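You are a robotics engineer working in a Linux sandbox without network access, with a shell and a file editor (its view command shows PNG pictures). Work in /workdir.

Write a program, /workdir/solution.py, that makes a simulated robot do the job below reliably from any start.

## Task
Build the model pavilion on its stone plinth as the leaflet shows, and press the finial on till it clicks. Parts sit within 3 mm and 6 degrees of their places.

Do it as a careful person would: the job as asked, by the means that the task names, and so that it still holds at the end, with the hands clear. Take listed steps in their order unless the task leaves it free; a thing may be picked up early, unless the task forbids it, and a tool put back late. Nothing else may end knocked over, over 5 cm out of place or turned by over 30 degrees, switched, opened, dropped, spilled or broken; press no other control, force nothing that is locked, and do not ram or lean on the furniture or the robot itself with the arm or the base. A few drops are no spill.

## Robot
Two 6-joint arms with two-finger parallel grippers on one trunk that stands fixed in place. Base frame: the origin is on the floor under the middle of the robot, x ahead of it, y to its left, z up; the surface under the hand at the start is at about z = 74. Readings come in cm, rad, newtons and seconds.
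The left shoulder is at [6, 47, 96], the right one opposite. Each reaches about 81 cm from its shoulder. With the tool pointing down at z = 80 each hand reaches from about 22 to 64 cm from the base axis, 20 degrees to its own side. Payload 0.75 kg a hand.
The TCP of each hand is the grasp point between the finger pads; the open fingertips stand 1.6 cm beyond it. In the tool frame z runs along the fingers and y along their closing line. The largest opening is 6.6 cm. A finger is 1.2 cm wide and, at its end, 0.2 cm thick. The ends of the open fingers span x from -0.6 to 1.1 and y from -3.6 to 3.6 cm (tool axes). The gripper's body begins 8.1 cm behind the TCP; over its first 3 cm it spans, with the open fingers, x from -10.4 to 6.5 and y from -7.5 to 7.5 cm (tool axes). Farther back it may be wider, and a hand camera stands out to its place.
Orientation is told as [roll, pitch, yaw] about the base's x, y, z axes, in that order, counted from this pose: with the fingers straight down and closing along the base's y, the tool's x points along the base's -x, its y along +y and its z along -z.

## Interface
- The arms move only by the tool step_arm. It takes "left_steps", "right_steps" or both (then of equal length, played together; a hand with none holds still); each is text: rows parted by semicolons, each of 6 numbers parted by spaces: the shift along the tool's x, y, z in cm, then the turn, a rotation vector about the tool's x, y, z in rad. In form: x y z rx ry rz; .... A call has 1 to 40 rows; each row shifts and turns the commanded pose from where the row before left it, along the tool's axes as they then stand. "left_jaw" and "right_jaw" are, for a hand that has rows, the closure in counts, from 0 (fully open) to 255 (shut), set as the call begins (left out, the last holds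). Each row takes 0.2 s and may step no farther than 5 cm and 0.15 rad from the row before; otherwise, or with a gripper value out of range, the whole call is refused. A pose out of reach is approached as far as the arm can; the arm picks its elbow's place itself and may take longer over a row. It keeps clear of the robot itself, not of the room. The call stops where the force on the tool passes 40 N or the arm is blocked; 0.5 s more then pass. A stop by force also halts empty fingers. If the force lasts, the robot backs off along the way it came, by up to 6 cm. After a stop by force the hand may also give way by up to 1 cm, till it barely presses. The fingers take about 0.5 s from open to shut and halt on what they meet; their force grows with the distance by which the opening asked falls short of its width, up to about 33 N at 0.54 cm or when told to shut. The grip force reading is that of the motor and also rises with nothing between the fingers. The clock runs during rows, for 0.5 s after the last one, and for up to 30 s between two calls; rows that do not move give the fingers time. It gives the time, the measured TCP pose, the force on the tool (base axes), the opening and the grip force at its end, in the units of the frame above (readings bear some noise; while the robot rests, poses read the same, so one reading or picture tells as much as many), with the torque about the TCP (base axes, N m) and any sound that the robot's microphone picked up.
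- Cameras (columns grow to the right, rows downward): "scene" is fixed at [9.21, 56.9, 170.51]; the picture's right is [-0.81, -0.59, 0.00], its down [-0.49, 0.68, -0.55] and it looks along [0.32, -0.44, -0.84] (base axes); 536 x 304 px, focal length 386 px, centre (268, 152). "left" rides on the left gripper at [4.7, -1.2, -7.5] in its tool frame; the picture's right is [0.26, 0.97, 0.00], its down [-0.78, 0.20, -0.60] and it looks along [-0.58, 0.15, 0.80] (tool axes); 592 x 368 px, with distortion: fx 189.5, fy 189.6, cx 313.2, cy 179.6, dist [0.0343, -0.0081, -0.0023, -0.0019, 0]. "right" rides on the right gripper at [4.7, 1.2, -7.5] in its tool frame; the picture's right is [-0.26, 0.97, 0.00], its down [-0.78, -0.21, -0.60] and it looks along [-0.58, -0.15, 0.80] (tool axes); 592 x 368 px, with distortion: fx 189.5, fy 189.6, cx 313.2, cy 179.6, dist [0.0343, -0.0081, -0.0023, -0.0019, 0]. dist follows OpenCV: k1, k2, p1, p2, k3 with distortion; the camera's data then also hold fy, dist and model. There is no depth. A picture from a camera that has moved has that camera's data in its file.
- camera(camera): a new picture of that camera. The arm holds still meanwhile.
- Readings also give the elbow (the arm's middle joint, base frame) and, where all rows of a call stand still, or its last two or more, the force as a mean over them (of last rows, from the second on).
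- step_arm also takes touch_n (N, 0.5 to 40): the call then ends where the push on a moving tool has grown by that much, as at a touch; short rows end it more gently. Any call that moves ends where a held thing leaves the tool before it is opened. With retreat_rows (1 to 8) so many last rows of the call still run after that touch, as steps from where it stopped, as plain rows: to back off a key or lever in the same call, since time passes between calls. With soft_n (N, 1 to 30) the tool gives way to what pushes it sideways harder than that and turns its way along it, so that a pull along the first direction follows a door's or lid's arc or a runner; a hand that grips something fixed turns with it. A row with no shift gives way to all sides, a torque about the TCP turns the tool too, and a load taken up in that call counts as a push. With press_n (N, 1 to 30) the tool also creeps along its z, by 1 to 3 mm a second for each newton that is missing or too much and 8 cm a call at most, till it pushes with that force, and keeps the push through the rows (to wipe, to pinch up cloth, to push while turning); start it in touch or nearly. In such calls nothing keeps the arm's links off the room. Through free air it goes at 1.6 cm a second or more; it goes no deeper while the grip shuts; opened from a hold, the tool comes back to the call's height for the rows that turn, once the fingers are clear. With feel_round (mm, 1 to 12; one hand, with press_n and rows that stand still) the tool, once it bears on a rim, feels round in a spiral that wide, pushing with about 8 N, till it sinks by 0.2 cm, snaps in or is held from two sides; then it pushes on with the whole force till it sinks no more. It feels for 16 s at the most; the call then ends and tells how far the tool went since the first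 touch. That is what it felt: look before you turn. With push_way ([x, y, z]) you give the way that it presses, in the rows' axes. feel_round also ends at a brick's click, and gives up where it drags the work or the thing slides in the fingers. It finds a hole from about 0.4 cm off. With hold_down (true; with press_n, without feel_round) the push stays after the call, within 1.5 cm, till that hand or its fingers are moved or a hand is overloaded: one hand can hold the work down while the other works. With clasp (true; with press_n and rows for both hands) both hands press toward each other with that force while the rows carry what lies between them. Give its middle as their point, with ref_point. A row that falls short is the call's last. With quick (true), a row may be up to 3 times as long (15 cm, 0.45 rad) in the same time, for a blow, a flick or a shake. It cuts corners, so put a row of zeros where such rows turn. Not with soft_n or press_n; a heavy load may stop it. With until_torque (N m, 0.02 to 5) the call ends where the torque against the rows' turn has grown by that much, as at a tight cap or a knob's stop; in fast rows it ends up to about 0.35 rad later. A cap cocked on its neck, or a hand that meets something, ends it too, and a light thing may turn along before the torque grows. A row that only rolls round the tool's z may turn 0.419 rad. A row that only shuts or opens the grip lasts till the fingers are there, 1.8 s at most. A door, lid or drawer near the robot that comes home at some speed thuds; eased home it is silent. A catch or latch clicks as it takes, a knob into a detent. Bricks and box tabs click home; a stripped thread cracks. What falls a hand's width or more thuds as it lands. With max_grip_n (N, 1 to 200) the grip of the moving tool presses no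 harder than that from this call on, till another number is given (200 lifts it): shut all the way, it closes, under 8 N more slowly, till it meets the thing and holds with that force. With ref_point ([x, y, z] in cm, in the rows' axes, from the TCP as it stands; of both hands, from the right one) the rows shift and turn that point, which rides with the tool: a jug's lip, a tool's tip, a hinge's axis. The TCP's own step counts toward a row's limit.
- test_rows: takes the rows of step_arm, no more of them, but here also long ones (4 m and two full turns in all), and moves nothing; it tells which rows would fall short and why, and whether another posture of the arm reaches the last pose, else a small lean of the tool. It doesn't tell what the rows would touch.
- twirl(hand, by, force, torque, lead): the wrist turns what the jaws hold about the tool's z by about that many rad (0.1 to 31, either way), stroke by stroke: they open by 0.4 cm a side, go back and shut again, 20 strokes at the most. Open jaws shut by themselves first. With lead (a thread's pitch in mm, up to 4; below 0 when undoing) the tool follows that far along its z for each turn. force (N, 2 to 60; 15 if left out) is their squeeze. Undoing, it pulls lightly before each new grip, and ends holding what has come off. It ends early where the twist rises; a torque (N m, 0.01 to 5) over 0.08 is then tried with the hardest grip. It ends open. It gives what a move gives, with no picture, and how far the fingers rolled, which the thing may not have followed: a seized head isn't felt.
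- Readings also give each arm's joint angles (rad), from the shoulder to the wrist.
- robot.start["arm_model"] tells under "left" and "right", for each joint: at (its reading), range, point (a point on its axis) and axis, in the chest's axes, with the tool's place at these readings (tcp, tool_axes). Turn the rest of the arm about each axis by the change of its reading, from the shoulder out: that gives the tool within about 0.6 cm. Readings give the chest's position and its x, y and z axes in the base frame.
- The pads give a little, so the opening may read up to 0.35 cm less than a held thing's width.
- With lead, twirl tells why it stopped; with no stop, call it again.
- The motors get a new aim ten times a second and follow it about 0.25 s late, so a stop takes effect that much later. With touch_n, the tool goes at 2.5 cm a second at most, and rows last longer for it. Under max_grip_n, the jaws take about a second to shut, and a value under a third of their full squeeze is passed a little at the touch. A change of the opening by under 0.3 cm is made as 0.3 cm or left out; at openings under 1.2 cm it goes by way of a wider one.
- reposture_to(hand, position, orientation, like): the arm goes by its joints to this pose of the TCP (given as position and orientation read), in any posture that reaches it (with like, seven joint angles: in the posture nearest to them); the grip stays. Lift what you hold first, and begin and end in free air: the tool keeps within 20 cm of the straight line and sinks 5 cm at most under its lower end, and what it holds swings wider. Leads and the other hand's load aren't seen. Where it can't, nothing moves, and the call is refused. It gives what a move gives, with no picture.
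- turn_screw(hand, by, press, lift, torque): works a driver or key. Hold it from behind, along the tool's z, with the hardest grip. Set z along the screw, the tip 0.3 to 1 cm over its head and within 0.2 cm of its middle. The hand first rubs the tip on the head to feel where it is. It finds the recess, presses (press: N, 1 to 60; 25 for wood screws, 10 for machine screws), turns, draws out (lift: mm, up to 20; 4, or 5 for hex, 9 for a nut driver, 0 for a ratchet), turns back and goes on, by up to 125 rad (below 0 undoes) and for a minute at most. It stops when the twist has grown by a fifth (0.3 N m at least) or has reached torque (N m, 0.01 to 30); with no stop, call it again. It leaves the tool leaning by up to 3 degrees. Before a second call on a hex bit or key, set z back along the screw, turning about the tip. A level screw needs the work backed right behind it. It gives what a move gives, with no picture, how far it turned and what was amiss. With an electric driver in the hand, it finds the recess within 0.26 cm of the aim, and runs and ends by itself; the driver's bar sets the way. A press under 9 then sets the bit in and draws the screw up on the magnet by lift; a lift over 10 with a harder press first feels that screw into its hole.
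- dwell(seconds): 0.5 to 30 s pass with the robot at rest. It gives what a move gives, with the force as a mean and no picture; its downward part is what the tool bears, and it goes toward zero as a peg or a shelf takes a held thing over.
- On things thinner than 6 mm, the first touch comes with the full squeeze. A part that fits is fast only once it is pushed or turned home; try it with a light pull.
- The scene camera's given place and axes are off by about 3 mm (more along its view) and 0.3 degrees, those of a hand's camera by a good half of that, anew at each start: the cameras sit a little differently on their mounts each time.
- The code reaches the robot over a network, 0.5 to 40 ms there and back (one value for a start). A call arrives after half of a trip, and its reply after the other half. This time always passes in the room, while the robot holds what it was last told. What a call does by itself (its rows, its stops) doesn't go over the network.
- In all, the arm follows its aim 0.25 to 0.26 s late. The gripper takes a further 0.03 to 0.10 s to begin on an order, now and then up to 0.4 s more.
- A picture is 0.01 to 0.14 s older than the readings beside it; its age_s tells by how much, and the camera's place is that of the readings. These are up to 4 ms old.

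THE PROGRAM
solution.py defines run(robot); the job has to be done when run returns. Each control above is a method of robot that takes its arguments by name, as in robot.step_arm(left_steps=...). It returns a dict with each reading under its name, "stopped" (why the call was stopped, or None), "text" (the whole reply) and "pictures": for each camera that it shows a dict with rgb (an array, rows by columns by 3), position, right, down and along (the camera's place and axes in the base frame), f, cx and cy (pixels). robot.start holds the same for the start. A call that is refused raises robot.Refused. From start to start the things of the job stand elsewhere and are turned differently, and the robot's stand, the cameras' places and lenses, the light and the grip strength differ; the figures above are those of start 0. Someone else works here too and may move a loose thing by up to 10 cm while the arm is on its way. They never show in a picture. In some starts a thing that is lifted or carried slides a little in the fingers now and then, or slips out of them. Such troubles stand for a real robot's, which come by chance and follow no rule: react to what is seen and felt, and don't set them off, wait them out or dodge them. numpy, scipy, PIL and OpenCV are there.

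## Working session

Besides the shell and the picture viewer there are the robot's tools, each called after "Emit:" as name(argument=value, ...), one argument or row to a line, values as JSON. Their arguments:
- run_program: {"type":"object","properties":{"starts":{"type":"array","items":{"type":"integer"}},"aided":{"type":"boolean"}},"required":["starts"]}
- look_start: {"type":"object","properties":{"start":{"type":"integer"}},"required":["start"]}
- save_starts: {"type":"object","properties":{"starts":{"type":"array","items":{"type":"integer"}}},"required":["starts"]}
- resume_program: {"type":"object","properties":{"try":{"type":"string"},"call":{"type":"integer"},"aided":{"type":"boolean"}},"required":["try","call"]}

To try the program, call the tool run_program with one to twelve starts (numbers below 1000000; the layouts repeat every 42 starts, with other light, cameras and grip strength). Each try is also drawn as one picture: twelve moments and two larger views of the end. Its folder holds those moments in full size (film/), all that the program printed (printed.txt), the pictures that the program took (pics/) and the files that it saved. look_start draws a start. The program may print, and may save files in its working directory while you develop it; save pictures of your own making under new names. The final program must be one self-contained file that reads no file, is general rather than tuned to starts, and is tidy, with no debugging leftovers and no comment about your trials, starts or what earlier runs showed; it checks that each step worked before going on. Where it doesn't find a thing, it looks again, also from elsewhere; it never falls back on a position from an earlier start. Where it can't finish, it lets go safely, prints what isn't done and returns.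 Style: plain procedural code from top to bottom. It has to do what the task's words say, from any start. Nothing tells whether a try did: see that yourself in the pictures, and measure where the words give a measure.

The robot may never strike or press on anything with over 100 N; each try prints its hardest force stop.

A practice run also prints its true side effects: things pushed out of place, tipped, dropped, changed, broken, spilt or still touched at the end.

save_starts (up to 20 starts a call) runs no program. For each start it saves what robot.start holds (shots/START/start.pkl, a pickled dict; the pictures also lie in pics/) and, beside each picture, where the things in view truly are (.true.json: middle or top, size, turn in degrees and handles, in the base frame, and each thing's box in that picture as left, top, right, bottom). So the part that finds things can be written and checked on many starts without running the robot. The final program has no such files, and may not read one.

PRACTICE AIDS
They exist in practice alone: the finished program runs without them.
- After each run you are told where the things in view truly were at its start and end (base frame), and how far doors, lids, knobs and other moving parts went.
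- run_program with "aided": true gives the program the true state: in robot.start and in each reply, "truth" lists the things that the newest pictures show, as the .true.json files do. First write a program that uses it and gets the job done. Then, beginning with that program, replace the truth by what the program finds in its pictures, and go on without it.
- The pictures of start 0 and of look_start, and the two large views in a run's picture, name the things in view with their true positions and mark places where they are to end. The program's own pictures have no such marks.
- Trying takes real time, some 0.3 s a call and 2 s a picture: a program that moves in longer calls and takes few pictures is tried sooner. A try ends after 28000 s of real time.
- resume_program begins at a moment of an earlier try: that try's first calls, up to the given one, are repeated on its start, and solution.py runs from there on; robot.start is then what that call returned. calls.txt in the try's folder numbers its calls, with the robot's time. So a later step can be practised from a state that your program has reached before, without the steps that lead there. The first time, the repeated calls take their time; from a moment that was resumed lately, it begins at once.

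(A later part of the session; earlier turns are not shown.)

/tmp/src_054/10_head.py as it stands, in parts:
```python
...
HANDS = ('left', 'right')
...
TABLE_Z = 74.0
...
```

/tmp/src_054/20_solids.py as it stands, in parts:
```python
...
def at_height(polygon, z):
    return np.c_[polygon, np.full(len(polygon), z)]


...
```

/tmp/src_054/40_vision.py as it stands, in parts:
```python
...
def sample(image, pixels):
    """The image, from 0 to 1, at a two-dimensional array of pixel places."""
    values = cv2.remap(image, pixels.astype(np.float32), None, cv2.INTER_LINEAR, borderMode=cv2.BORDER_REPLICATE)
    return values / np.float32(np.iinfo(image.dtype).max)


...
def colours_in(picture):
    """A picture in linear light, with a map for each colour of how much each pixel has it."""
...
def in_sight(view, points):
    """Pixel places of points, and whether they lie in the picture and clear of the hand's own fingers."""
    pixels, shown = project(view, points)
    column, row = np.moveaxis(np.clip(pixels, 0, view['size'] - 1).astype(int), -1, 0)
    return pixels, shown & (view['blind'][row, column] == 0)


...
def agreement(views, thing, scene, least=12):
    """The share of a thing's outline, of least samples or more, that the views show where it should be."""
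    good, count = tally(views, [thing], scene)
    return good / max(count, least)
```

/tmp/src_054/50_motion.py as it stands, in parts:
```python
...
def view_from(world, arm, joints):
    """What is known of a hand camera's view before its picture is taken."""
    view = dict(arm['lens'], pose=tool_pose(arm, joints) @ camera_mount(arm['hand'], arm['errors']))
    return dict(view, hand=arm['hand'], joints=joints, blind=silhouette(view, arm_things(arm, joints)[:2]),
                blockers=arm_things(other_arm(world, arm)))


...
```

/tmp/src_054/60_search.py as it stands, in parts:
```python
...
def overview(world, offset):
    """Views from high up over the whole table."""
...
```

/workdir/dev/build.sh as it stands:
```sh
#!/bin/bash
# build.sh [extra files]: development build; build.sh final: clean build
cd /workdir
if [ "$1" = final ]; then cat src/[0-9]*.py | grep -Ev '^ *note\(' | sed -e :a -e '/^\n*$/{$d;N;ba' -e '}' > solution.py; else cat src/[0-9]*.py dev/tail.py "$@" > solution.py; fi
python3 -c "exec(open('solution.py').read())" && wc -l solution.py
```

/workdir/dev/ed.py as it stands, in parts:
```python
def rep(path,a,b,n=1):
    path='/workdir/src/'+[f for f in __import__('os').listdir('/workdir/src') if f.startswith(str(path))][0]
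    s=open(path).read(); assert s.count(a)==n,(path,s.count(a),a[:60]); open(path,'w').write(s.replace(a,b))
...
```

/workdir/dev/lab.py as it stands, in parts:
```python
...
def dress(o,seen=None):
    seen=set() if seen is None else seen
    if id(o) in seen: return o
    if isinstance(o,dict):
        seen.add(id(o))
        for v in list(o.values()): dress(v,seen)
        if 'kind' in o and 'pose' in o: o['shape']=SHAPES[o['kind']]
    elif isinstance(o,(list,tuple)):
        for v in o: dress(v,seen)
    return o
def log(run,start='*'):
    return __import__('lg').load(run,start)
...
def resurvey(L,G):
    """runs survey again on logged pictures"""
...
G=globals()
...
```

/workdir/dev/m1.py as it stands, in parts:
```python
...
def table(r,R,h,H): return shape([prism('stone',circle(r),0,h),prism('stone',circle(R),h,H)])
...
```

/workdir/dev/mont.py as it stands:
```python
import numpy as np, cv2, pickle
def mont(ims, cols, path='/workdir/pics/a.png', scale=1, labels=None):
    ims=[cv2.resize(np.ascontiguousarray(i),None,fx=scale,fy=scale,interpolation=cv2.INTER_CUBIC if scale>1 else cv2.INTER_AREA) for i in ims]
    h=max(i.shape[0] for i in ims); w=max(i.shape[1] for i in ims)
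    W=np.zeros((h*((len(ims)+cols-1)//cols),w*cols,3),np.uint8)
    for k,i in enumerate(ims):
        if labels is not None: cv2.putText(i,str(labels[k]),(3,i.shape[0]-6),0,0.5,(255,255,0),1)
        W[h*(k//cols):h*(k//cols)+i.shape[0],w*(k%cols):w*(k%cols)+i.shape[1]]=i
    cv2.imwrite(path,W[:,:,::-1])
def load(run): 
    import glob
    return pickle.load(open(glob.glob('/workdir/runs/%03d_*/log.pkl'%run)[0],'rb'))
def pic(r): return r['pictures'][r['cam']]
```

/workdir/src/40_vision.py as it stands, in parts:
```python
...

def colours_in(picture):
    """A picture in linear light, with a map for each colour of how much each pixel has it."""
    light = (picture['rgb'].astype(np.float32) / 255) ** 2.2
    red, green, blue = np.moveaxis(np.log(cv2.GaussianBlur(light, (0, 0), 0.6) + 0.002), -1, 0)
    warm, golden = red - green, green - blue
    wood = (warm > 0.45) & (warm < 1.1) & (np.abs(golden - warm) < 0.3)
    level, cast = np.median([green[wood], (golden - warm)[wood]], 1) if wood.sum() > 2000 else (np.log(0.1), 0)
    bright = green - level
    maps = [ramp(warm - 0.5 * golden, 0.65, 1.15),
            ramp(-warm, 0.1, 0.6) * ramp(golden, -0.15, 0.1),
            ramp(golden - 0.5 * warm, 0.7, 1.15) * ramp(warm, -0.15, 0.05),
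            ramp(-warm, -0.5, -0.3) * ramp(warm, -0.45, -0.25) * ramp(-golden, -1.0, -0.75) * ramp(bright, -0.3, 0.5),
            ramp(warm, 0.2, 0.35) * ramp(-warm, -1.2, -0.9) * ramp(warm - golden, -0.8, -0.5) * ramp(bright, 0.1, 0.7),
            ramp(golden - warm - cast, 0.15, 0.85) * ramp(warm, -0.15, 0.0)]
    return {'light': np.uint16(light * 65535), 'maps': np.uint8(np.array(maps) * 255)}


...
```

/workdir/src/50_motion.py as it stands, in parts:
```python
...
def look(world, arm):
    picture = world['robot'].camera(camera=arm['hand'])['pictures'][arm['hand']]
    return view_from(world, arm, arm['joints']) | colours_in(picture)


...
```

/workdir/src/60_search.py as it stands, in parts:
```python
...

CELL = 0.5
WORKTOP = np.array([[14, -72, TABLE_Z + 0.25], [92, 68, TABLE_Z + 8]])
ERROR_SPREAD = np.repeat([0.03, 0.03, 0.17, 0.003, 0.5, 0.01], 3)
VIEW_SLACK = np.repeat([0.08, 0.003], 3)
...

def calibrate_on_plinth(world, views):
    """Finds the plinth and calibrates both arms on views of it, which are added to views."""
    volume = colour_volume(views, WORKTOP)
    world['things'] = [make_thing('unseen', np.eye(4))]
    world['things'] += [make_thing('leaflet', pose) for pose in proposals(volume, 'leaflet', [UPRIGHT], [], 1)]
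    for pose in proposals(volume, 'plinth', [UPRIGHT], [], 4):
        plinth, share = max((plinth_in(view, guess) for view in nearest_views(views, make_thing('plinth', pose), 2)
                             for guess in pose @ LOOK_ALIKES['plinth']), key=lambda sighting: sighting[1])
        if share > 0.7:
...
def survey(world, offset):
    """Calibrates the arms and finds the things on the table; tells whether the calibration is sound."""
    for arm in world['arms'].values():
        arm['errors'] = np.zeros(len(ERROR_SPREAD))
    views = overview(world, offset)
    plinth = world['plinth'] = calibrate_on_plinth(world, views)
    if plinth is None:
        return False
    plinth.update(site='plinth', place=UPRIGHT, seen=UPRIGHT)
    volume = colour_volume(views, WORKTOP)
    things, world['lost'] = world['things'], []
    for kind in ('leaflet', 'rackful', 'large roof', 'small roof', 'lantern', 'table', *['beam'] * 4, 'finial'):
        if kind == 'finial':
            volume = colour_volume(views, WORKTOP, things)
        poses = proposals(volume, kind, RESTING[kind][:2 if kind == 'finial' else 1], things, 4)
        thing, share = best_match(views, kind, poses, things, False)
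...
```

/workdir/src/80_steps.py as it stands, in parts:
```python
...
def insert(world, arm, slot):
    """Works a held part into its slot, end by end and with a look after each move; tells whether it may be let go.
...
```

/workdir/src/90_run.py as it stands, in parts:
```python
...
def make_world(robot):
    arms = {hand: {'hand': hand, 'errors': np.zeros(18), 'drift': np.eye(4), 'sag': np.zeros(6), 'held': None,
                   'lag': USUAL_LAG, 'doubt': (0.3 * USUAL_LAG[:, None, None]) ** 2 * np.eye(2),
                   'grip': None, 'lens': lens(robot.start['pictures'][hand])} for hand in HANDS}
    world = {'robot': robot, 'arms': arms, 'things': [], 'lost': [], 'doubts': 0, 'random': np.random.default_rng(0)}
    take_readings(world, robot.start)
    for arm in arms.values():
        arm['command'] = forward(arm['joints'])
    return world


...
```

```bash
cd /workdir/dev; cat ed.py; cat > /tmp/e.py <<'E'
from ed import *
rep(40,'''def colours_in(picture):
    """A picture in linear light, with a map for each colour of how much each pixel has it."""
    light = (picture['rgb'].astype(np.float32) / 255) ** 2.2
    red, green, blue = np.moveaxis(np.log(cv2.GaussianBlur(light, (0, 0), 0.6) + 0.002), -1, 0)
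''','''def colour_maps(light, gains):
    """For each colour, how much each pixel of a picture in linear light has it, its channels raised by these gains."""
    balanced = np.minimum(light * np.float32(gains / 65535), 1)
    red, green, blue = np.moveaxis(np.log(cv2.GaussianBlur(balanced, (0, 0), 0.6) + 0.002), -1, 0)
''')
rep(40,'''    return {'light': np.uint16(light * 65535), 'maps': np.uint8(np.array(maps) * 255)}
''','''    return np.uint8(np.array(maps) * 255)
''')
rep(50,'''    return view_from(world, arm, arm['joints']) | colours_in(picture)
''','''    light = np.uint16((picture['rgb'].astype(np.float32) / 255) ** 2.2 * 65535)
    return dict(view_from(world, arm, arm['joints']), light=light, maps=colour_maps(light, arm['gains']))
''')
rep(60,'''def calibrate_on_plinth(''','''def balance_colours(arm, views):
    """Takes the colour cast out of a camera, and out of its views among these, going by the wood of the table."""
    grid = at_height(np.mgrid[20:55, -50:50].reshape(2, -1).T, TABLE_Z)
    views = [view for view in views if view['hand'] == arm['hand']]
    seen = [WOOD]
    for view in views:
        pixels, shown = in_sight(view, grid[None])
        seen.extend(sample(view['light'], pixels)[shown] + 0.002)
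    cast = np.median(seen / np.array(seen)[:, 1:2], 0) / WOOD
    arm['gains'] = cast.max() / cast
    for view in views:
        view['maps'] = colour_maps(view['light'], arm['gains'])


def calibrate_on_plinth(''')
rep(60,'''    views = overview(world, offset)
    plinth = world''','''    views = overview(world, offset)
    for arm in world['arms'].values():
        balance_colours(arm, views)
    plinth = world''')
rep(60,'''CELL = 0.5
''','''CELL = 0.5
WOOD = np.array([1.9, 1, 0.5])
''')
rep(90,"""'grip': None, 'lens'""","""'grip': None, 'gains': np.ones(3), 'lens'""")
E
python3 -c "import sys; sys.path.insert(0,'.'); exec(open('/tmp/e.py').read())"; awk 'length>120{print FILENAME": "FNR}' ../src/*.py
sed -i "s/        if 'kind' in o and 'pose' in o: o\['shape'\]=SHAPES\[o\['kind'\]\]/&\n        if 'errors' in o and 'hand' in o: o.setdefault('gains',np.ones(3))/" lab.py; grep -n "colours_in" *.py | cut -c1-150 | head -20
cat > /tmp/c4.py <<'E'
exec(open('lab.py').read())
bal=balance_colours
for a in sys.argv[1:]:
    run,st=map(int,a.split(':')); L=log(run,st)
    for on in (0,1):
        G['balance_colours']=bal if on else (lambda *a:None)
        ok,w,V=resurvey(L,G)
        s={}
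        for t in w['things']:
            if t['kind']!='unseen': s.setdefault(t['kind'][:7],[]).append([agreement([v for v in V if v['hand']==h],t,w['things']) for h in HANDS])
        print(a,on,ok,len(w['lost']),*[np.round(w['arms'][h]['gains'],2) for h in HANDS if on],' '.join('%s %d/%d'%(k[:4],*100*np.mean(x,0)) for k,x in s.items()),flush=True)
E
time (python3 /tmp/c4.py 45:155 37:52 46:165 52:421 41:115 47:187 54:548 > /tmp/o1 & python3 /tmp/c4.py 54:570 41:102 42:137 38:73 53:470 36:19 45:150 >/tmp/o2; wait); cat /tmp/o1 /tmp/o2
```

```text
def rep(path,a,b,n=1):
    path='/workdir/src/'+[f for f in __import__('os').listdir('/workdir/src') if f.startswith(str(path))][0]
    s=open(path).read(); assert s.count(a)==n,(path,s.count(a),a[:60]); open(path,'w').write(s.replace(a,b))
def fn(path,name,b):
    """replace a whole top-level function"""
    import re
    path='/workdir/src/'+[f for f in __import__('os').listdir('/workdir/src') if f.startswith(str(path))][0]
    s=open(path).read(); m=re.search(r'^def %s\(.*?\n\n\n'%name,s,re.S|re.M); assert m,name
    open(path,'w').write(s[:m.start()]+(b.strip('\n')+'\n\n\n' if b.strip() else '')+s[m.end():])
lab.py:113:        n=colours_in(v)
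45:155 0 True 0 plin 86/85 leaf 50/34 rack 51/22 colu 75/73 rail 66/46 larg 47/59 smal 65/64 lant 32/39 tabl 75/44 beam 80/72 fini 70/80
45:155 1 True 0 [1.   1.01 1.1 ] [1.24 1.   1.03] plin 86/87 leaf 49/39 rack 52/21 colu 77/77 rail 68/48 larg 48/72 smal 60/73 lant 34/41 tabl 75/62 beam 80/69 fini 71/80
37:52 0 True 0 plin 85/92 leaf 42/48 rack 49/37 colu 80/75 rail 74/61 larg 62/88 smal 45/76 lant 49/71 tabl 75/85 beam 84/76 fini 54/86
37:52 1 True 0 [1.09 1.08 1.  ] [1.42 1.17 1.  ] plin 85/92 leaf 42/49 rack 49/36 colu 78/75 rail 75/65 larg 61/87 smal 45/77 lant 49/72 tabl 75/86 beam 84/72 fini 54/85
46:165 0 True 0 plin 84/89 leaf 41/53 rack 45/30 colu 79/76 rail 58/56 larg 67/45 smal 75/63 lant 49/51 tabl 68/38 beam 84/69 fini 70/81
46:165 1 True 0 [1.22 1.   1.02] [1.   1.06 1.27] plin 86/89 leaf 45/52 rack 43/30 colu 83/77 rail 64/56 larg 69/54 smal 72/65 lant 52/51 tabl 72/42 beam 82/70 fini 67/77
52:421 0 True 0 plin 84/92 leaf 37/56 rack 45/38 colu 82/80 rail 73/69 larg 67/88 smal 51/84 lant 37/59 tabl 80/87 beam 82/74 fini 62/84
52:421 1 True 0 [1.44 1.23 1.  ] [1.05 1.06 1.  ] plin 85/92 leaf 38/56 rack 46/38 colu 84/79 rail 74/67 larg 69/87 smal 55/84 lant 37/59 tabl 82/87 beam 80/74 fini 62/84
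41:115 0 True 0 plin 88/92 leaf 42/53 rack 51/59 colu 86/72 rail 68/67 larg 70/87 smal 59/82 lant 60/75 tabl 67/97 beam 82/74 fini 44/81
41:115 1 True 0 [1.49 1.29 1.  ] [1.07 1.03 1.  ] plin 88/92 leaf 43/48 rack 51/59 colu 86/72 rail 62/69 larg 67/86 smal 64/83 lant 60/75 tabl 81/95 beam 80/74 fini 45/81
47:187 0 True 0 plin 88/89 leaf 57/66 rack 56/47 colu 81/82 rail 73/63 larg 72/51 smal 59/53 lant 38/62 tabl 84/71 beam 74/67 fini 82/90
47:187 1 True 0 [1.   1.18 1.56] [1.   1.12 1.4 ] plin 88/90 leaf 58/66 rack 55/47 colu 80/82 rail 73/63 larg 75/65 smal 60/58 lant 38/62 tabl 86/71 beam 77/70 fini 77/90
54:548 0 True 0 plin 85/87 leaf 50/56 rack 48/38 colu 84/80 rail 78/62 larg 83/84 smal 76/81 lant 71/63 tabl 86/93 beam 84/67 fini 82/89
54:548 1 True 0 [1.06 1.04 1.  ] [1.   1.02 1.05] plin 85/87 leaf 50/56 rack 46/38 colu 84/80 rail 77/61 larg 82/84 smal 76/80 lant 71/63 tabl 84/93 beam 83/67 fini 82/89
54:570 0 False 0 leaf 11/17
54:570 1 False 0 [1.06 1.03 1.  ] [1.   1.58 2.02] leaf 10/9
41:102 0 True 0 plin 87/88 leaf 55/67 rack 69/45 colu 92/78 rail 78/63 larg 73/84 smal 76/76 lant 65/67 tabl 86/74 beam 77/67 fini 80/89
41:102 1 True 0 [1.   1.11 1.16] [1.   1.28 1.44] plin 86/88 leaf 55/58 rack 69/44 colu 90/76 rail 78/56 larg 73/85 smal 77/76 lant 63/67 tabl 87/78 beam 79/74 fini 80/90
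42:137 0 True 0 plin 84/91 leaf 51/58 rack 46/25 colu 76/90 rail 59/79 larg 60/87 smal 55/77 lant 38/66 tabl 91/68 beam 74/75 fini 69/84
42:137 1 True 0 [1.   1.12 1.08] [1.   1.22 1.38] plin 84/91 leaf 51/57 rack 46/25 colu 69/90 rail 53/79 larg 58/88 smal 54/77 lant 37/67 tabl 60/69 beam 77/78 fini 69/83Traceback (most recent call last):
  File "/tmp/c4.py", line 7, in <module>
    ok,w,V=resurvey(L,G)
           ~~~~~~~~^^^^^
  File "<string>", line 106, in resurvey
  File "/workdir/src/60_search.py", line 319, in survey
    plinth = world['plinth'] = calibrate_on_plinth(world, views)
                               ~~~~~~~~~~~~~~~~~~~^^^^^^^^^^^^^^
  File "/workdir/src/60_search.py", line 282, in calibrate_on_plinth
    volume = colour_volume(views, WORKTOP)
  File "/workdir/src/60_search.py", line 19, in colour_volume
    total = np.zeros((len(views[0]['maps']), *map(len, axes)), np.float32)
                          ~~~~~^^^
IndexError: list index out of range

real	4m6.502s
user	5m19.139s
sys	0m1.049s
```

```bash
cd /workdir/dev; sed -i 's/^WOOD = .*/WOOD = np.array([1.95, 1, 0.5])/' ../src/60_search.py; cat > /tmp/c5.py <<'E'
exec(open('lab.py').read())
base=rgb_of
rng=np.random.default_rng(1)
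def alter(gain=1,blur=0,noise=0):
    def f(e):
        x=(base(e)/255.)**2.2*gain
        if blur: x=cv2.GaussianBlur(x,(0,0),blur)
        return np.uint8(np.clip(255*np.minimum(x,1)**(1/2.2)+noise*rng.normal(size=x.shape),0,255).round())
    return f
L=log(53,470)
for a in sys.argv[1:]:
    G['rgb_of']=eval('alter(%s)'%a)
    ok,w,V=resurvey(L,G); s={}
    for t in w['things']:
        if t['kind']!='unseen': s.setdefault(t['kind'][:7],[]).append([agreement([v for v in V if v['hand']==h],t,w['things']) for h in HANDS])
    print(a,ok,len(w['lost']),*[np.round(w['arms'][h]['gains'],2) for h in HANDS],' '.join('%s %d/%d'%(k[:4],*100*np.mean(x,0)) for k,x in s.items()),flush=True)
E
time (python3 /tmp/c5.py 1 0.25 4 1,1.0 > /tmp/o1 & python3 /tmp/c5.py 1,0,7 "np.array([.6,1,1.4])" "np.array([.7,1,.6])" "np.array([1.4,1,1.4])" >/tmp/o2; wait); cat /tmp/o1 /tmp/o2; python3 s.py 54 | cut -c1-400
```

```text
1 True 0 [1.   1.16 1.13] [1.1  1.07 1.  ] plin 88/92 leaf 51/56 rack 64/73 colu 86/64 rail 77/77 larg 68/86 smal 55/93 lant 52/61 tabl 75/88 beam 79/81 fini 49/64
0.25 True 0 [1.   1.11 1.  ] [1.23 1.16 1.  ] plin 88/92 leaf 52/56 rack 62/68 colu 86/63 rail 76/78 larg 67/85 smal 54/95 lant 51/61 tabl 76/88 beam 77/80 fini 49/63
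4 True 0 [1.   1.13 1.12] [1.07 1.05 1.  ] plin 81/91 leaf 53/60 rack 34/62 colu 76/68 rail 63/75 larg 64/85 smal 54/72 lant 49/60 tabl 84/92 beam 79/81 fini 42/66
1,1.0 True 0 [1.   1.16 1.12] [1.1  1.07 1.  ] plin 87/90 leaf 48/44 rack 67/66 colu 77/67 rail 72/78 larg 56/77 smal 47/87 lant 37/48 tabl 73/63 beam 76/74 fini 40/57
1,0,7 True 0 [1.   1.13 1.07] [1.16 1.1  1.  ] plin 88/91 leaf 53/58 rack 57/65 colu 79/68 rail 74/77 larg 64/80 smal 53/87 lant 50/59 tabl 76/88 beam 77/77 fini 46/53
np.array([.6,1,1.4]) True 0 [2.   1.41 1.  ] [2.49 1.47 1.  ] plin 84/81 leaf 35/27 rack 37/34 colu 92/74 rail 81/78 larg 68/85 smal 54/93 lant 51/60 tabl 66/52 beam 75/80 fini 50/61
np.array([.7,1,.6]) True 0 [1.22 1.   1.56] [1.45 1.   1.49] plin 87/90 leaf 62/56 rack 35/35 colu 87/63 rail 79/77 larg 68/84 smal 58/92 lant 48/58 tabl 75/87 beam 77/81 fini 36/49
np.array([1.4,1,1.4]) True 0 [1.   1.62 1.15] [1.08 1.47 1.  ] plin 78/91 leaf 55/77 rack 59/57 colu 70/68 rail 62/72 larg 58/80 smal 34/84 lant 32/54 tabl 74/86 beam 79/72 fini 36/54
488| ta129:v_uv_upv. ra168:LPkLPkpwss. ra312:phw^ws. ra386:pwss. co440:pv. co502:pv. co552:phv. co623:pv^v. be739:pv. be785:LkLkLkLkLkLPkLPkLPkphv. be1121:Lkphwv.n be1235:Lkphwv.n la1390:pv. la1458:pv. sm1530:pv. fi1593:pv<snap>_. 
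548| ta130:v_uv_upv. ra168:pw^w^w^w^wI.ws. ra328:pw^^w^w^wss.n ra451:phwss. co521:pv. co566:pv. co619:pv. co677:pv. be759:pv. be801:phv. be862:pwv.n be936:Lkphwvv^w^wvv.n la1164:pv. la1230:pv^v. sm1319:pv^^v.pv. fi1456:pv^^v<snap>_. 
555| ta133:v_uv_upv. ra176:pwss. ra225:pwss. ra280:pwss. co330:pv. co380:pv. co424:pv. co480:pv. be554:pv. be598:pv. be647:phwvv.n be743:pwv.n la844:LPkpv. la955:pv. sm1023:pv. fi1090:pv<snap>_. 
559| ta137:v_uv_!upv. ra177:phwss. ra241:pws. ra289:pws. co330:pv^^^v^v^v^vI.hv. co561:pv. co613:pv. co663:pv. be736:pv. be777:pv. be827:phwv.n be915:LPkLkpwv.n la1084:pv. la1145:pv. sm1213:pv. fi1279:pv^^^v^v<snap>_. 
562| ta133:v_uv_upv. ra176:phwss. ra245:pwss. ra297:pwss.n co357:pv. co409:phv. co470:pv. co524:pv. be607:pv. be648:!kphv. be764:phw^wv.n be872:LPkpwvv.n la1003:pv. la1070:pv. sm1138:pv. fi1200:pv<snap>_. 
564| ta125:v_uv_upv^v. ra205:pwss. ra267:pw^wss. ra349:pw^wss. co414:pv. co468:pv. co517:pv. co565:LPkpv. be662:pv. be706:Lkpv. be783:pwv.n be855:pwv.n la948:pv. la1008:pv. sm1073:pv. fi1144:pv_.pv<snap>_. 
565| ta123:uvuuv_uupdpv. ra182:pwss. ra231:pw^^wss. ra298:pwss. co350:pv. co399:pv. co448:pv. co502:pv^v. be599:LPkphv. be715:phv. be783:phwvv.n be886:phw^wv.n la1017:pv. la1088:LPkpv. sm1212:pv. fi1274:pv_.pv<snap>_. 
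567| ta122:v_uv_upv. ra173:pwsws. ra243:pwss.pwss. ra348:phw^wss. co435:pv^v. co508:pv. co566:pv. co615:pv. be697:phv^v. be768:phv. be829:phhwv.n be936:phwv.n la1049:pv. la1109:pv. sm1186:pv. fi1253:pv^^^v<snap>_. 
570| 
572| ta128:v_uv_uLPkpv. ra225:pwss. ra275:phws. ra346:pwss. co395:pv. co448:pv. co492:ph.v^v. co597:pv. be666:LPkpv. be742:LkLkLkLkLPkLPkLPkLPkphv. be1105:LPkphw^wv.n be1251:LkLkphwv.n la1414:pv. la1493:pv^v. sm1580:pv. fi1643:pv^v<snap>_. 
577| ta155:v_uv_uv_upv. ra197:phwss. ra260:pwss. ra306:phwss.n co386:pv. co443:pv. co490:pv. co538:pv. be621:pv. be666:pv. be709:phwv.n be799:Lkpw^w^wv^w^wI.wv.n la1047:pv. la1110:pv. sm1176:pv. fi1252:pv<snap>_. 
583| ta183:v_uv_uv_uv_uLPkpv. ra283:pwss. ra331:pwss. ra381:LPkphw^^wss. co513:pv. co565:pv. co608:pv. co667:pv. be747:pv. be791:pv. be835:pwvv.nnnnnnpwv. FAIL be1080:n be1096:pwv.nn la1215:pv. la1277:pv. sm1346:pv. fi1408:pv<snap>_. 
real	1m12.950s
user	2m18.444s
sys	0m0.693s
```

```bash
cd /workdir/dev; ./build.sh final; cd ..; grep -nE "note\(|truth|pickle|open\(|debug|TODO" solution.py; grep -n "print(" solution.py; grep -n "#" solution.py | grep -v "# ------" | head; python3 -m pyflakes solution.py 2>&1 | head; rm -rf /tmp/src_055; cp -r src /tmp/src_055; cp solution.py /tmp/solution_055.py; python3 -c "
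for s in (20001,20010,20019,20028,20037,20046,20055,20064,20073,20082,20091): print(s,s%42,end='; ')"
```

```text
2448 solution.py
2375:def reopen(world, part):
2416:                reopen(world, part)
2442:            print('Not done. Not seen in place: ' + ', '.join(left) if left else 'The pavilion is built.')
2444:            print('Not done: the plinth, the leaflet or the rack was not found, so nothing has been built.')
2447:        print(f'Not done: the work broke off ({error!r}) with {seated} of {wanted} parts in place.')
350:OPENINGS = {  # points in notches, between bars and on panes, and the sides from which they show
361:FINGER_SECTIONS = np.array([  # z, x from, x to, y from and y to, counted from the fingertip's inner edge
659:STIFFNESS = np.array([43, 265, 227, 78, 37, 10.4]) * 100  # N cm / rad
1387:PINCHES = {  # the width between the fingers, how many turns about z leave the part as it was, and where to pinch
python3.13: No module named pyflakes
20001 9; 20010 18; 20019 27; 20028 36; 20037 3; 20046 12; 20055 21; 20064 30; 20073 39; 20082 6; 20091 15; 
```

Emit:
run_program(
  starts=[570,20001,20010,20019,20028,20037,20046,20055,20064,20073,20082,20091],
)

```text
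start 570: the program ran to its end; ended at 2193 s after 1271 calls; force stops 0; side effects: none; picture: runs/055_start570/film.png
truly, at the start (base frame, cm): 
truly, at the end (base frame, cm): stone plinth middle [37.2, -11.6, 75.2], turned -159.0 degrees; pavilion column middle [44.7, -15.7, 80.7], turned 142.0 degrees; pavilion column middle [30.5, -9.4, 80.7], turned 172.0 degrees; pavilion column middle [40.7, -5.5, 80.7], turned 141.0 degrees; pavilion railing middle [32.5, -14.6, 77.7], turned 111.0 degrees; pavilion railing middle [39.6, -17.7, 77.7], turned 21.0 degrees; pavilion railing middle [42.7, -10.6, 77.7], turned -69.0 degrees; large pavilion roof middle [37.5, -12.7, 88.4], turned 111.0 degrees; pavilion lantern middle [37.5, -12.6, 92.1], turned -159.0 degrees; small pavilion roof middle [37.5, -12.6, 96.1], turned -159.0 degrees; roof finial middle [37.5, -12.6, 99.7], turned -96.0 degrees; parts holder middle [38.7, 22.1, 74.9], turned -95.0 degrees
The pavilion is built.

start 20001: the program ran to its end; ended at 2134 s after 1392 calls; force stops 0; side effects: none; picture: runs/055_start20001/film.png
truly, at the start (base frame, cm): 
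truly, at the end (base frame, cm): stone plinth middle [52.1, 6.8, 75.2], turned -90.0 degrees; pavilion column middle [58.7, 1.3, 80.7], turned -30.0 degrees; pavilion column middle [47.7, 1.2, 80.7], turned -120.0 degrees; pavilion column middle [47.7, 12.3, 80.7], turned -164.0 degrees; pavilion column middle [58.7, 12.3, 80.7], turned -167.0 degrees; pavilion railing middle [58.7, 6.8, 77.7], turned 90.0 degrees; pavilion railing middle [53.2, 1.2, 77.7], turned 0.0 degrees; pavilion railing middle [53.2, 12.3, 77.7], turned 0.0 degrees; model table middle [53.2, 6.8, 77.5], turned -112.0 degrees; pavilion beam middle [58.7, 6.8, 85.9], turned -90.0 degrees; large pavilion roof middle [53.1, 6.7, 88.5], turned -90.0 degrees; pavilion lantern middle [53.1, 6.7, 92.2], turned -180.0 degrees; small pavilion roof middle [53.1, 6.7, 96.1], turned -180.0 degrees; roof finial middle [53.1, 6.7, 99.7], turned -104.0 degrees
The pavilion is built.

start 20010: the program ran to its end; ended at 3628 s after 2118 calls; force stops 0; side effects: none; picture: runs/055_start20010/film.png
truly, at the start (base frame, cm): stone plinth middle [55.9, 7.9, 75.2], turned 93.0 degrees; pavilion column middle [40.3, 43.9, 80.2], turned -90.0 degrees; pavilion column middle [40.3, 38.3, 80.2], turned -90.0 degrees; pavilion column middle [34.7, 43.8, 80.2], turned -90.0 degrees; pavilion column middle [34.7, 38.2, 80.2], turned -90.0 degrees; pavilion railing middle [37.6, 33.1, 77.1], turned 0.0 degrees; pavilion railing middle [37.6, 28.6, 77.1], turned 0.0 degrees; pavilion railing middle [37.7, 24.1, 77.1], turned 0.0 degrees; model table middle [49.7, 31.3, 75.9], turned 179.0 degrees; pavilion beam middle [51.0, 46.9, 74.7], turned 93.0 degrees; pavilion beam middle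 [67.0, 39.4, 74.7], turned 92.0 degrees; pavilion beam middle [56.9, 33.7, 74.7], turned -81.0 degrees; pavilion beam middle [63.0, 34.7, 74.7], turned -94.0 degrees; large pavilion roof middle [54.9, -15.2, 76.6], turned 170.0 degrees; pavilion lantern middle [38.2, 1.3, 75.9], turned 97.0 degrees; small pavilion roof middle [40.2, -36.5, 76.7], turned 122.0 degrees
truly, at the end (base frame, cm): stone plinth middle [58.5, 5.3, 75.2], turned 91.0 degrees; pavilion column middle [63.0, -0.1, 80.7], turned -53.0 degrees; pavilion column middle [52.0, -0.3, 80.7], turned -14.0 degrees; pavilion column middle [51.9, 10.8, 80.7], turned 32.0 degrees; pavilion railing middle [51.9, 5.3, 77.7], turned 91.0 degrees; pavilion railing middle [57.3, 10.9, 77.7], turned 1.0 degrees; pavilion railing middle [57.5, -0.2, 77.7], turned 1.0 degrees; model table middle [57.5, 5.3, 77.5], turned -153.0 degrees; pavilion beam middle [63.0, 5.3, 85.9], turned 91.0 degrees; pavilion beam middle [52.0, 5.2, 85.9], turned 91.0 degrees; large pavilion roof middle [57.4, 5.4, 88.5], turned -89.0 degrees; pavilion lantern middle [57.4, 5.3, 92.2], turned -179.0 degrees; small pavilion roof middle [57.4, 5.4, 96.1], turned -180.0 degrees; roof finial middle [57.4, 5.4, 99.7], turned -166.0 degrees; parts holder middle [37.7, 33.9, 74.9], turned -90.0 degrees
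The pavilion is built.

start 20019: the program ran to its end; ended at 2499 s after 1393 calls; force stops 0; side effects: none; picture: runs/055_start20019/film.png
truly, at the start (base frame, cm): 
truly, at the end (base frame, cm): stone plinth middle [34.1, -8.3, 75.2], turned 118.0 degrees; pavilion column middle [35.4, -1.4, 80.7], turned 43.0 degrees; pavilion column middle [25.7, -6.6, 80.7], turned 134.0 degrees; pavilion railing middle [35.7, -13.7, 77.7], turned -152.0 degrees; pavilion railing middle [28.3, -11.4, 77.7], turned 118.0 degrees; large pavilion roof middle [33.1, -8.9, 88.5], turned -62.0 degrees; pavilion lantern middle [33.2, -8.9, 92.2], turned 118.0 degrees; small pavilion roof middle [33.2, -8.8, 96.1], turned 118.0 degrees; roof finial middle [33.2, -8.8, 99.7], turned -70.0 degrees
The pavilion is built.

start 20028: the program ran to its end; ended at 2194 s after 1366 calls; force stops 0; side effects: none; picture: runs/055_start20028/film.png
truly, at the start (base frame, cm): 
truly, at the end (base frame, cm): stone plinth middle [32.5, -18.5, 75.2], turned -3.0 degrees; pavilion column middle [37.8, -23.2, 80.7], turned -79.0 degrees; pavilion column middle [27.4, -11.5, 80.7], turned -1.0 degrees; pavilion column middle [26.8, -22.5, 80.7], turned -34.0 degrees; pavilion railing middle [27.1, -17.1, 77.7], turned -94.0 degrees; pavilion railing middle [32.8, -11.8, 77.7], turned -3.0 degrees; pavilion railing middle [38.1, -17.7, 77.7], turned 87.0 degrees; model table middle [32.6, -17.4, 77.5], turned -131.0 degrees; pavilion beam middle [32.9, -11.8, 85.9], turned -3.0 degrees; pavilion beam middle [32.3, -22.9, 85.9], turned -3.0 degrees; large pavilion roof middle [32.6, -17.4, 88.5], turned 87.0 degrees; pavilion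 lantern middle [32.6, -17.4, 92.2], turned -93.0 degrees; small pavilion roof middle [32.6, -17.3, 96.1], turned 87.0 degrees; roof finial middle [32.6, -17.3, 99.7], turned 140.0 degrees
The pavilion is built.

start 20037: the program ran to its end; ended at 1814 s after 1157 calls; force stops 0; side effects: none; picture: runs/055_start20037/film.png
truly, at the start (base frame, cm): 
truly, at the end (base frame, cm): stone plinth middle [46.9, 4.7, 75.2], turned -155.0 degrees; pavilion column middle [54.7, 1.0, 80.7], turned -6.0 degrees; pavilion column middle [44.7, -3.6, 80.7], turned -19.0 degrees; pavilion column middle [40.1, 6.4, 80.7], turned -34.0 degrees; pavilion railing middle [49.6, -1.3, 77.7], turned 25.0 degrees; pavilion railing middle [42.3, 1.4, 77.7], turned 115.0 degrees; pavilion railing middle [52.3, 6.0, 77.7], turned 115.0 degrees; model table middle [47.4, 3.7, 77.5], turned 9.0 degrees; pavilion beam middle [49.7, -1.3, 85.9], turned -155.0 degrees; pavilion beam middle [45.0, 8.7, 85.9], turned -155.0 degrees; large pavilion roof middle [47.4, 3.6, 88.5], turned 115.0 degrees; pavilion lantern middle [47.4, 3.7, 92.2], turned 25.0 degrees; small pavilion roof middle [47.4, 3.7, 96.1], turned -65.0 degrees; roof finial middle [47.4, 3.7, 99.7], turned -172.0 degrees; parts holder middle [28.1, 31.2, 74.9], turned -93.0 degrees
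The pavilion is built.

start 20046: the program ran to its end; ended at 1748 s after 1099 calls; force stops 0; side effects: none; picture: runs/055_start20046/film.png
truly, at the start (base frame, cm): 
truly, at the end (base frame, cm): stone plinth middle [47.9, 4.2, 75.2], turned -92.0 degrees; pavilion column middle [54.3, -1.5, 80.7], turned -2.0 degrees; pavilion column middle [54.8, 9.5, 80.7], turned -31.0 degrees; pavilion column middle [43.8, 9.9, 80.7], turned 28.0 degrees; pavilion column middle [43.3, -1.1, 80.7], turned -165.0 degrees; pavilion railing middle [49.2, 9.7, 77.7], turned 178.0 degrees; pavilion railing middle [48.8, -1.3, 77.7], turned 178.0 degrees; pavilion railing middle [54.5, 4.0, 77.7], turned 88.0 degrees; model table middle [49.1, 4.1, 77.5], turned 167.0 degrees; pavilion beam middle [54.6, 4.0, 85.9], turned -92.0 degrees; pavilion beam middle [48.9, -1.3, 85.9], turned -2.0 degrees; large pavilion roof middle [49.1, 4.2, 88.5], turned 88.0 degrees; pavilion lantern middle [49.0, 4.3, 92.1], turned 88.0 degrees; small pavilion roof middle [49.0, 4.3, 96.1], turned -2.0 degrees; roof finial middle [49.0, 4.3, 99.7], turned -164.0 degrees; parts holder middle [30.1, 29.3, 74.9], turned -95.0 degrees
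The pavilion is built.

start 20055: the program ran to its end; ended at 2088 s after 1257 calls; force stops 0; side effects: none; picture: runs/055_start20055/film.png
truly, at the start (base frame, cm): 
truly, at the end (base frame, cm): stone plinth middle [40.6, -10.6, 75.2], turned -141.0 degrees; pavilion column middle [49.0, -12.3, 80.7], turned -58.0 degrees; pavilion column middle [33.6, -10.7, 80.7], turned 173.0 degrees; pavilion column middle [42.1, -3.7, 80.7], turned -158.0 degrees; pavilion railing middle [44.8, -15.7, 77.7], turned -141.0 degrees; pavilion railing middle [45.6, -8.1, 77.7], turned 129.0 degrees; model table middle [41.3, -11.5, 77.5], turned 121.0 degrees; large pavilion roof middle [41.4, -11.5, 88.5], turned 39.0 degrees; pavilion lantern middle [41.4, -11.5, 92.2], turned 129.0 degrees; small pavilion roof middle [41.4, -11.5, 96.1], turned 39.0 degrees; roof finial middle [41.4, -11.5, 99.7], turned -93.0 degrees
The pavilion is built.

start 20064: the program ran to its end; ended at 1800 s after 1114 calls; force stops 0; side effects: none; picture: runs/055_start20064/film.png
truly, at the start (base frame, cm): 
truly, at the end (base frame, cm): stone plinth middle [36.8, -4.3, 75.2], turned -100.0 degrees; pavilion column middle [33.5, 1.9, 80.7], turned 34.0 degrees; pavilion column middle [42.4, -10.9, 80.7], turned 34.0 degrees; pavilion column middle [31.5, -9.0, 80.7], turned 34.0 degrees; pavilion railing middle [36.9, -9.9, 77.7], turned 170.0 degrees; pavilion railing middle [43.3, -5.5, 77.7], turned 80.0 degrees; model table middle [38.0, -4.5, 77.5], turned 0.0 degrees; pavilion beam middle [37.0, -10.0, 85.9], turned 170.0 degrees; pavilion beam middle [38.9, 0.9, 85.9], turned -10.0 degrees; large pavilion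 roof middle [37.9, -4.5, 88.5], turned -101.0 degrees; pavilion lantern middle [37.9, -4.4, 92.1], turned -11.0 degrees; small pavilion roof middle [37.9, -4.4, 96.1], turned -102.0 degrees; roof finial middle [37.9, -4.4, 99.7], turned -177.0 degrees
The pavilion is built.

start 20073: the program ran to its end; ended at 2013 s after 1375 calls; force stops 0; side effects: none; picture: runs/055_start20073/film.png
truly, at the start (base frame, cm): 
truly, at the end (base frame, cm): stone plinth middle [41.9, -5.3, 75.2], turned -88.0 degrees; pavilion column middle [48.7, -10.6, 80.7], turned -10.0 degrees; pavilion column middle [37.3, 0.0, 80.7], turned -134.0 degrees; pavilion column middle [37.7, -11.0, 80.7], turned 154.0 degrees; pavilion railing middle [43.1, -10.8, 77.7], turned 2.0 degrees; pavilion railing middle [48.5, -5.1, 77.7], turned 92.0 degrees; model table middle [43.0, -5.3, 77.5], turned -71.0 degrees; pavilion beam middle [42.8, 0.3, 85.9], turned 2.0 degrees; large pavilion roof middle [43.0, -5.3, 88.5], turned 2.0 degrees; pavilion lantern middle [43.0, -5.3, 92.1], turned 92.0 degrees; small pavilion roof middle [43.1, -5.3, 96.1], turned 2.0 degrees; roof finial middle [43.1, -5.3, 99.7], turned 175.0 degrees
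The pavilion is built.

start 20082: the program ran to its end; ended at 1730 s after 1168 calls; force stops 0; side effects: none; picture: runs/055_start20082/film.png
truly, at the start (base frame, cm): 
truly, at the end (base frame, cm): stone plinth middle [34.2, 5.7, 75.2], turned -132.0 degrees; pavilion column middle [35.3, -2.8, 80.7], turned 138.0 degrees; pavilion column middle [34.6, 12.7, 80.7], turned 171.0 degrees; pavilion column middle [27.2, 4.6, 80.7], turned 152.0 degrees; pavilion railing middle [38.7, 9.0, 77.7], turned -43.0 degrees; pavilion railing middle [31.2, 0.9, 77.7], turned -42.0 degrees; large pavilion roof middle [35.1, 4.9, 88.5], turned -133.0 degrees; pavilion lantern middle [35.1, 4.9, 92.2], turned -43.0 degrees; small pavilion roof middle [35.2, 5.0, 96.1], turned -133.0 degrees; roof finial middle [35.2, 5.0, 99.7], turned -61.0 degrees; parts holder middle [29.6, 32.5, 74.9], turned -95.0 degrees
The pavilion is built.

start 20091: the program ran to its end; ended at 1912 s after 1159 calls; force stops 0; side effects: none; picture: runs/055_start20091/film.png
truly, at the start (base frame, cm): 
truly, at the end (base frame, cm): stone plinth middle [33.8, -12.4, 75.2], turned 13.0 degrees; pavilion column middle [26.9, -7.2, 80.7], turned -63.0 degrees; pavilion column middle [40.2, -15.5, 80.7], turned -63.0 degrees; pavilion column middle [29.4, -18.0, 80.7], turned 9.0 degrees; pavilion column middle [37.7, -4.7, 80.7], turned 163.0 degrees; pavilion railing middle [28.3, -12.6, 77.7], turned 103.0 degrees; pavilion railing middle [32.3, -6.0, 77.7], turned 13.0 degrees; pavilion railing middle [39.0, -10.1, 77.7], turned 103.0 degrees; model table middle [33.6, -11.3, 77.5], turned -108.0 degrees; large pavilion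 roof middle [33.4, -11.3, 88.5], turned -167.0 degrees; pavilion lantern middle [33.5, -11.2, 92.2], turned -167.0 degrees; small pavilion roof middle [33.5, -11.2, 96.1], turned -77.0 degrees; roof finial middle [33.5, -11.2, 99.7], turned 165.0 degrees
The pavilion is built.
```

```bash
cd /workdir; cmp solution.py /tmp/solution_055.py && cmp solution.py runs/055_start20091/solution.py && echo same; ls runs/055_start20010 runs/055_start20010/film; python3 -c "
import cv2,glob
for p in sorted(glob.glob('runs/055_start20010/film/*.png'))+['runs/055_start20010/film.png']: print(p,cv2.imread(p).shape)"
cat > /tmp/m55.py <<'E'
import numpy as np
D={
570:'P 37.2 -11.6 -159;c 44.7 -15.7;c 30.5 -9.4;c 40.7 -5.5;r 32.5 -14.6 111;r 39.6 -17.7 21;r 42.7 -10.6 -69;m 37.5 -12.7 111;m 37.5 -12.6 -159;m 37.5 -12.6 -159;m 37.5 -12.6',
20001:'P 52.1 6.8 -90;c 58.7 1.3;c 47.7 1.2;c 47.7 12.3;c 58.7 12.3;r 58.7 6.8 90;r 53.2 1.2 0;r 53.2 12.3 0;m 53.2 6.8;r 58.7 6.8 -90;m 53.1 6.7 -90;m 53.1 6.7 -180;m 53.1 6.7 -180;m 53.1 6.7',
20010:'P 58.5 5.3 91;c 63 -0.1;c 52 -0.3;c 51.9 10.8;r 51.9 5.3 91;r 57.3 10.9 1;r 57.5 -0.2 1;m 57.5 5.3;r 63 5.3 91;r 52 5.2 91;m 57.4 5.4 -89;m 57.4 5.3 -179;m 57.4 5.4 -180;m 57.4 5.4',
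20019:'P 34.1 -8.3 118;c 35.4 -1.4;c 25.7 -6.6;r 35.7 -13.7 -152;r 28.3 -11.4 118;m 33.1 -8.9 -62;m 33.2 -8.9 118;m 33.2 -8.8 118;m 33.2 -8.8',
20028:'P 32.5 -18.5 -3;c 37.8 -23.2;c 27.4 -11.5;c 26.8 -22.5;r 27.1 -17.1 -94;r 32.8 -11.8 -3;r 38.1 -17.7 87;m 32.6 -17.4;r 32.9 -11.8 -3;r 32.3 -22.9 -3;m 32.6 -17.4 87;m 32.6 -17.4 -93;m 32.6 -17.3 87;m 32.6 -17.3',
20037:'P 46.9 4.7 -155;c 54.7 1;c 44.7 -3.6;c 40.1 6.4;r 49.6 -1.3 25;r 42.3 1.4 115;r 52.3 6 115;m 47.4 3.7;r 49.7 -1.3 -155;r 45 8.7 -155;m 47.4 3.6 115;m 47.4 3.7 25;m 47.4 3.7 -65;m 47.4 3.7',
20046:'P 47.9 4.2 -92;c 54.3 -1.5;c 54.8 9.5;c 43.8 9.9;c 43.3 -1.1;r 49.2 9.7 178;r 48.8 -1.3 178;r 54.5 4 88;m 49.1 4.1;r 54.6 4 -92;r 48.9 -1.3 -2;m 49.1 4.2 88;m 49 4.3 88;m 49 4.3 -2;m 49 4.3',
20055:'P 40.6 -10.6 -141;c 49 -12.3;c 33.6 -10.7;c 42.1 -3.7;r 44.8 -15.7 -141;r 45.6 -8.1 129;m 41.3 -11.5;m 41.4 -11.5 39;m 41.4 -11.5 129;m 41.4 -11.5 39;m 41.4 -11.5',
20064:'P 36.8 -4.3 -100;c 33.5 1.9;c 42.4 -10.9;c 31.5 -9;r 36.9 -9.9 170;r 43.3 -5.5 80;m 38 -4.5;r 37 -10 170;r 38.9 0.9 -10;m 37.9 -4.5 -101;m 37.9 -4.4 -11;m 37.9 -4.4 -102;m 37.9 -4.4',
20073:'P 41.9 -5.3 -88;c 48.7 -10.6;c 37.3 0;c 37.7 -11;r 43.1 -10.8 2;r 48.5 -5.1 92;m 43 -5.3;r 42.8 0.3 2;m 43 -5.3 2;m 43 -5.3 92;m 43.1 -5.3 2;m 43.1 -5.3',
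20082:'P 34.2 5.7 -132;c 35.3 -2.8;c 34.6 12.7;c 27.2 4.6;r 38.7 9 -43;r 31.2 0.9 -42;m 35.1 4.9 -133;m 35.1 4.9 -43;m 35.2 5 -133;m 35.2 5',
20091:'P 33.8 -12.4 13;c 26.9 -7.2;c 40.2 -15.5;c 29.4 -18;c 37.7 -4.7;r 28.3 -12.6 103;r 32.3 -6 13;r 39 -10.1 103;m 33.6 -11.3;m 33.4 -11.3 -167;m 33.5 -11.2 -167;m 33.5 -11.2 -77;m 33.5 -11.2'}
S={'c':[[a,b] for a in(-5.5,5.5) for b in(-5.5,5.5)],'r':[[5.5,0],[-5.5,0],[0,5.5],[0,-5.5]],'m':[[0,0]]}
for st,t in D.items():
    R=[x.split() for x in t.split(';')]; x,y,a=map(float,R[0][1:]); r=np.radians(a)
    M=np.array([[np.cos(r),-np.sin(r)],[np.sin(r),np.cos(r)]]); c=np.array([x,y])+1.1*M[:,1]
    d=[np.linalg.norm((np.array(q[1:3],float)-c)@M-S[q[0]],axis=1).min() for q in R[1:]]
    g=[abs((float(q[3])-a+45)%90-45) for q in R[1:] if len(q)>3]
    print(st,'parts listed',len(d),'worst mm %.1f'%(10*max(d)),'worst deg',max(g))
E
python3 /tmp/m55.py
```

```text
same
runs/055_start20010:
calls.txt
film
film.png
pics
printed.txt
solution.py

runs/055_start20010/film:
00_0s.png
01_72s.png
02_157s.png
03_337s.png
04_656s.png
05_895s.png
06_1227s.png
07_1511s.png
08_2075s.png
09_2842s.png
10_3151s.png
11_3628s.png
runs/055_start20010/film/00_0s.png (400, 640, 3)
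runs/055_start20010/film/01_72s.png (400, 640, 3)
runs/055_start20010/film/02_157s.png (400, 640, 3)
runs/055_start20010/film/03_337s.png (400, 640, 3)
runs/055_start20010/film/04_656s.png (400, 640, 3)
runs/055_start20010/film/05_895s.png (400, 640, 3)
runs/055_start20010/film/06_1227s.png (400, 640, 3)
runs/055_start20010/film/07_1511s.png (400, 640, 3)
runs/055_start20010/film/08_2075s.png (400, 640, 3)
runs/055_start20010/film/09_2842s.png (400, 640, 3)
runs/055_start20010/film/10_3151s.png (400, 640, 3)
runs/055_start20010/film/11_3628s.png (400, 640, 3)
runs/055_start20010/film.png (1000, 1280, 3)
570 parts listed 10 worst mm 1.2 worst deg 0.0
20001 parts listed 13 worst mm 1.4 worst deg 0.0
20010 parts listed 13 worst mm 1.5 worst deg 1.0
20019 parts listed 8 worst mm 1.1 worst deg 0.0
20028 parts listed 13 worst mm 1.3 worst deg 1.0
20037 parts listed 13 worst mm 1.1 worst deg 0.0
20046 parts listed 14 worst mm 1.4 worst deg 0.0
20055 parts listed 10 worst mm 1.2 worst deg 0.0
20064 parts listed 12 worst mm 1.2 worst deg 2.0
20073 parts listed 11 worst mm 1.1 worst deg 0.0
20082 parts listed 9 worst mm 1.9 worst deg 1.0
20091 parts listed 12 worst mm 1.6 worst deg 0.0
```

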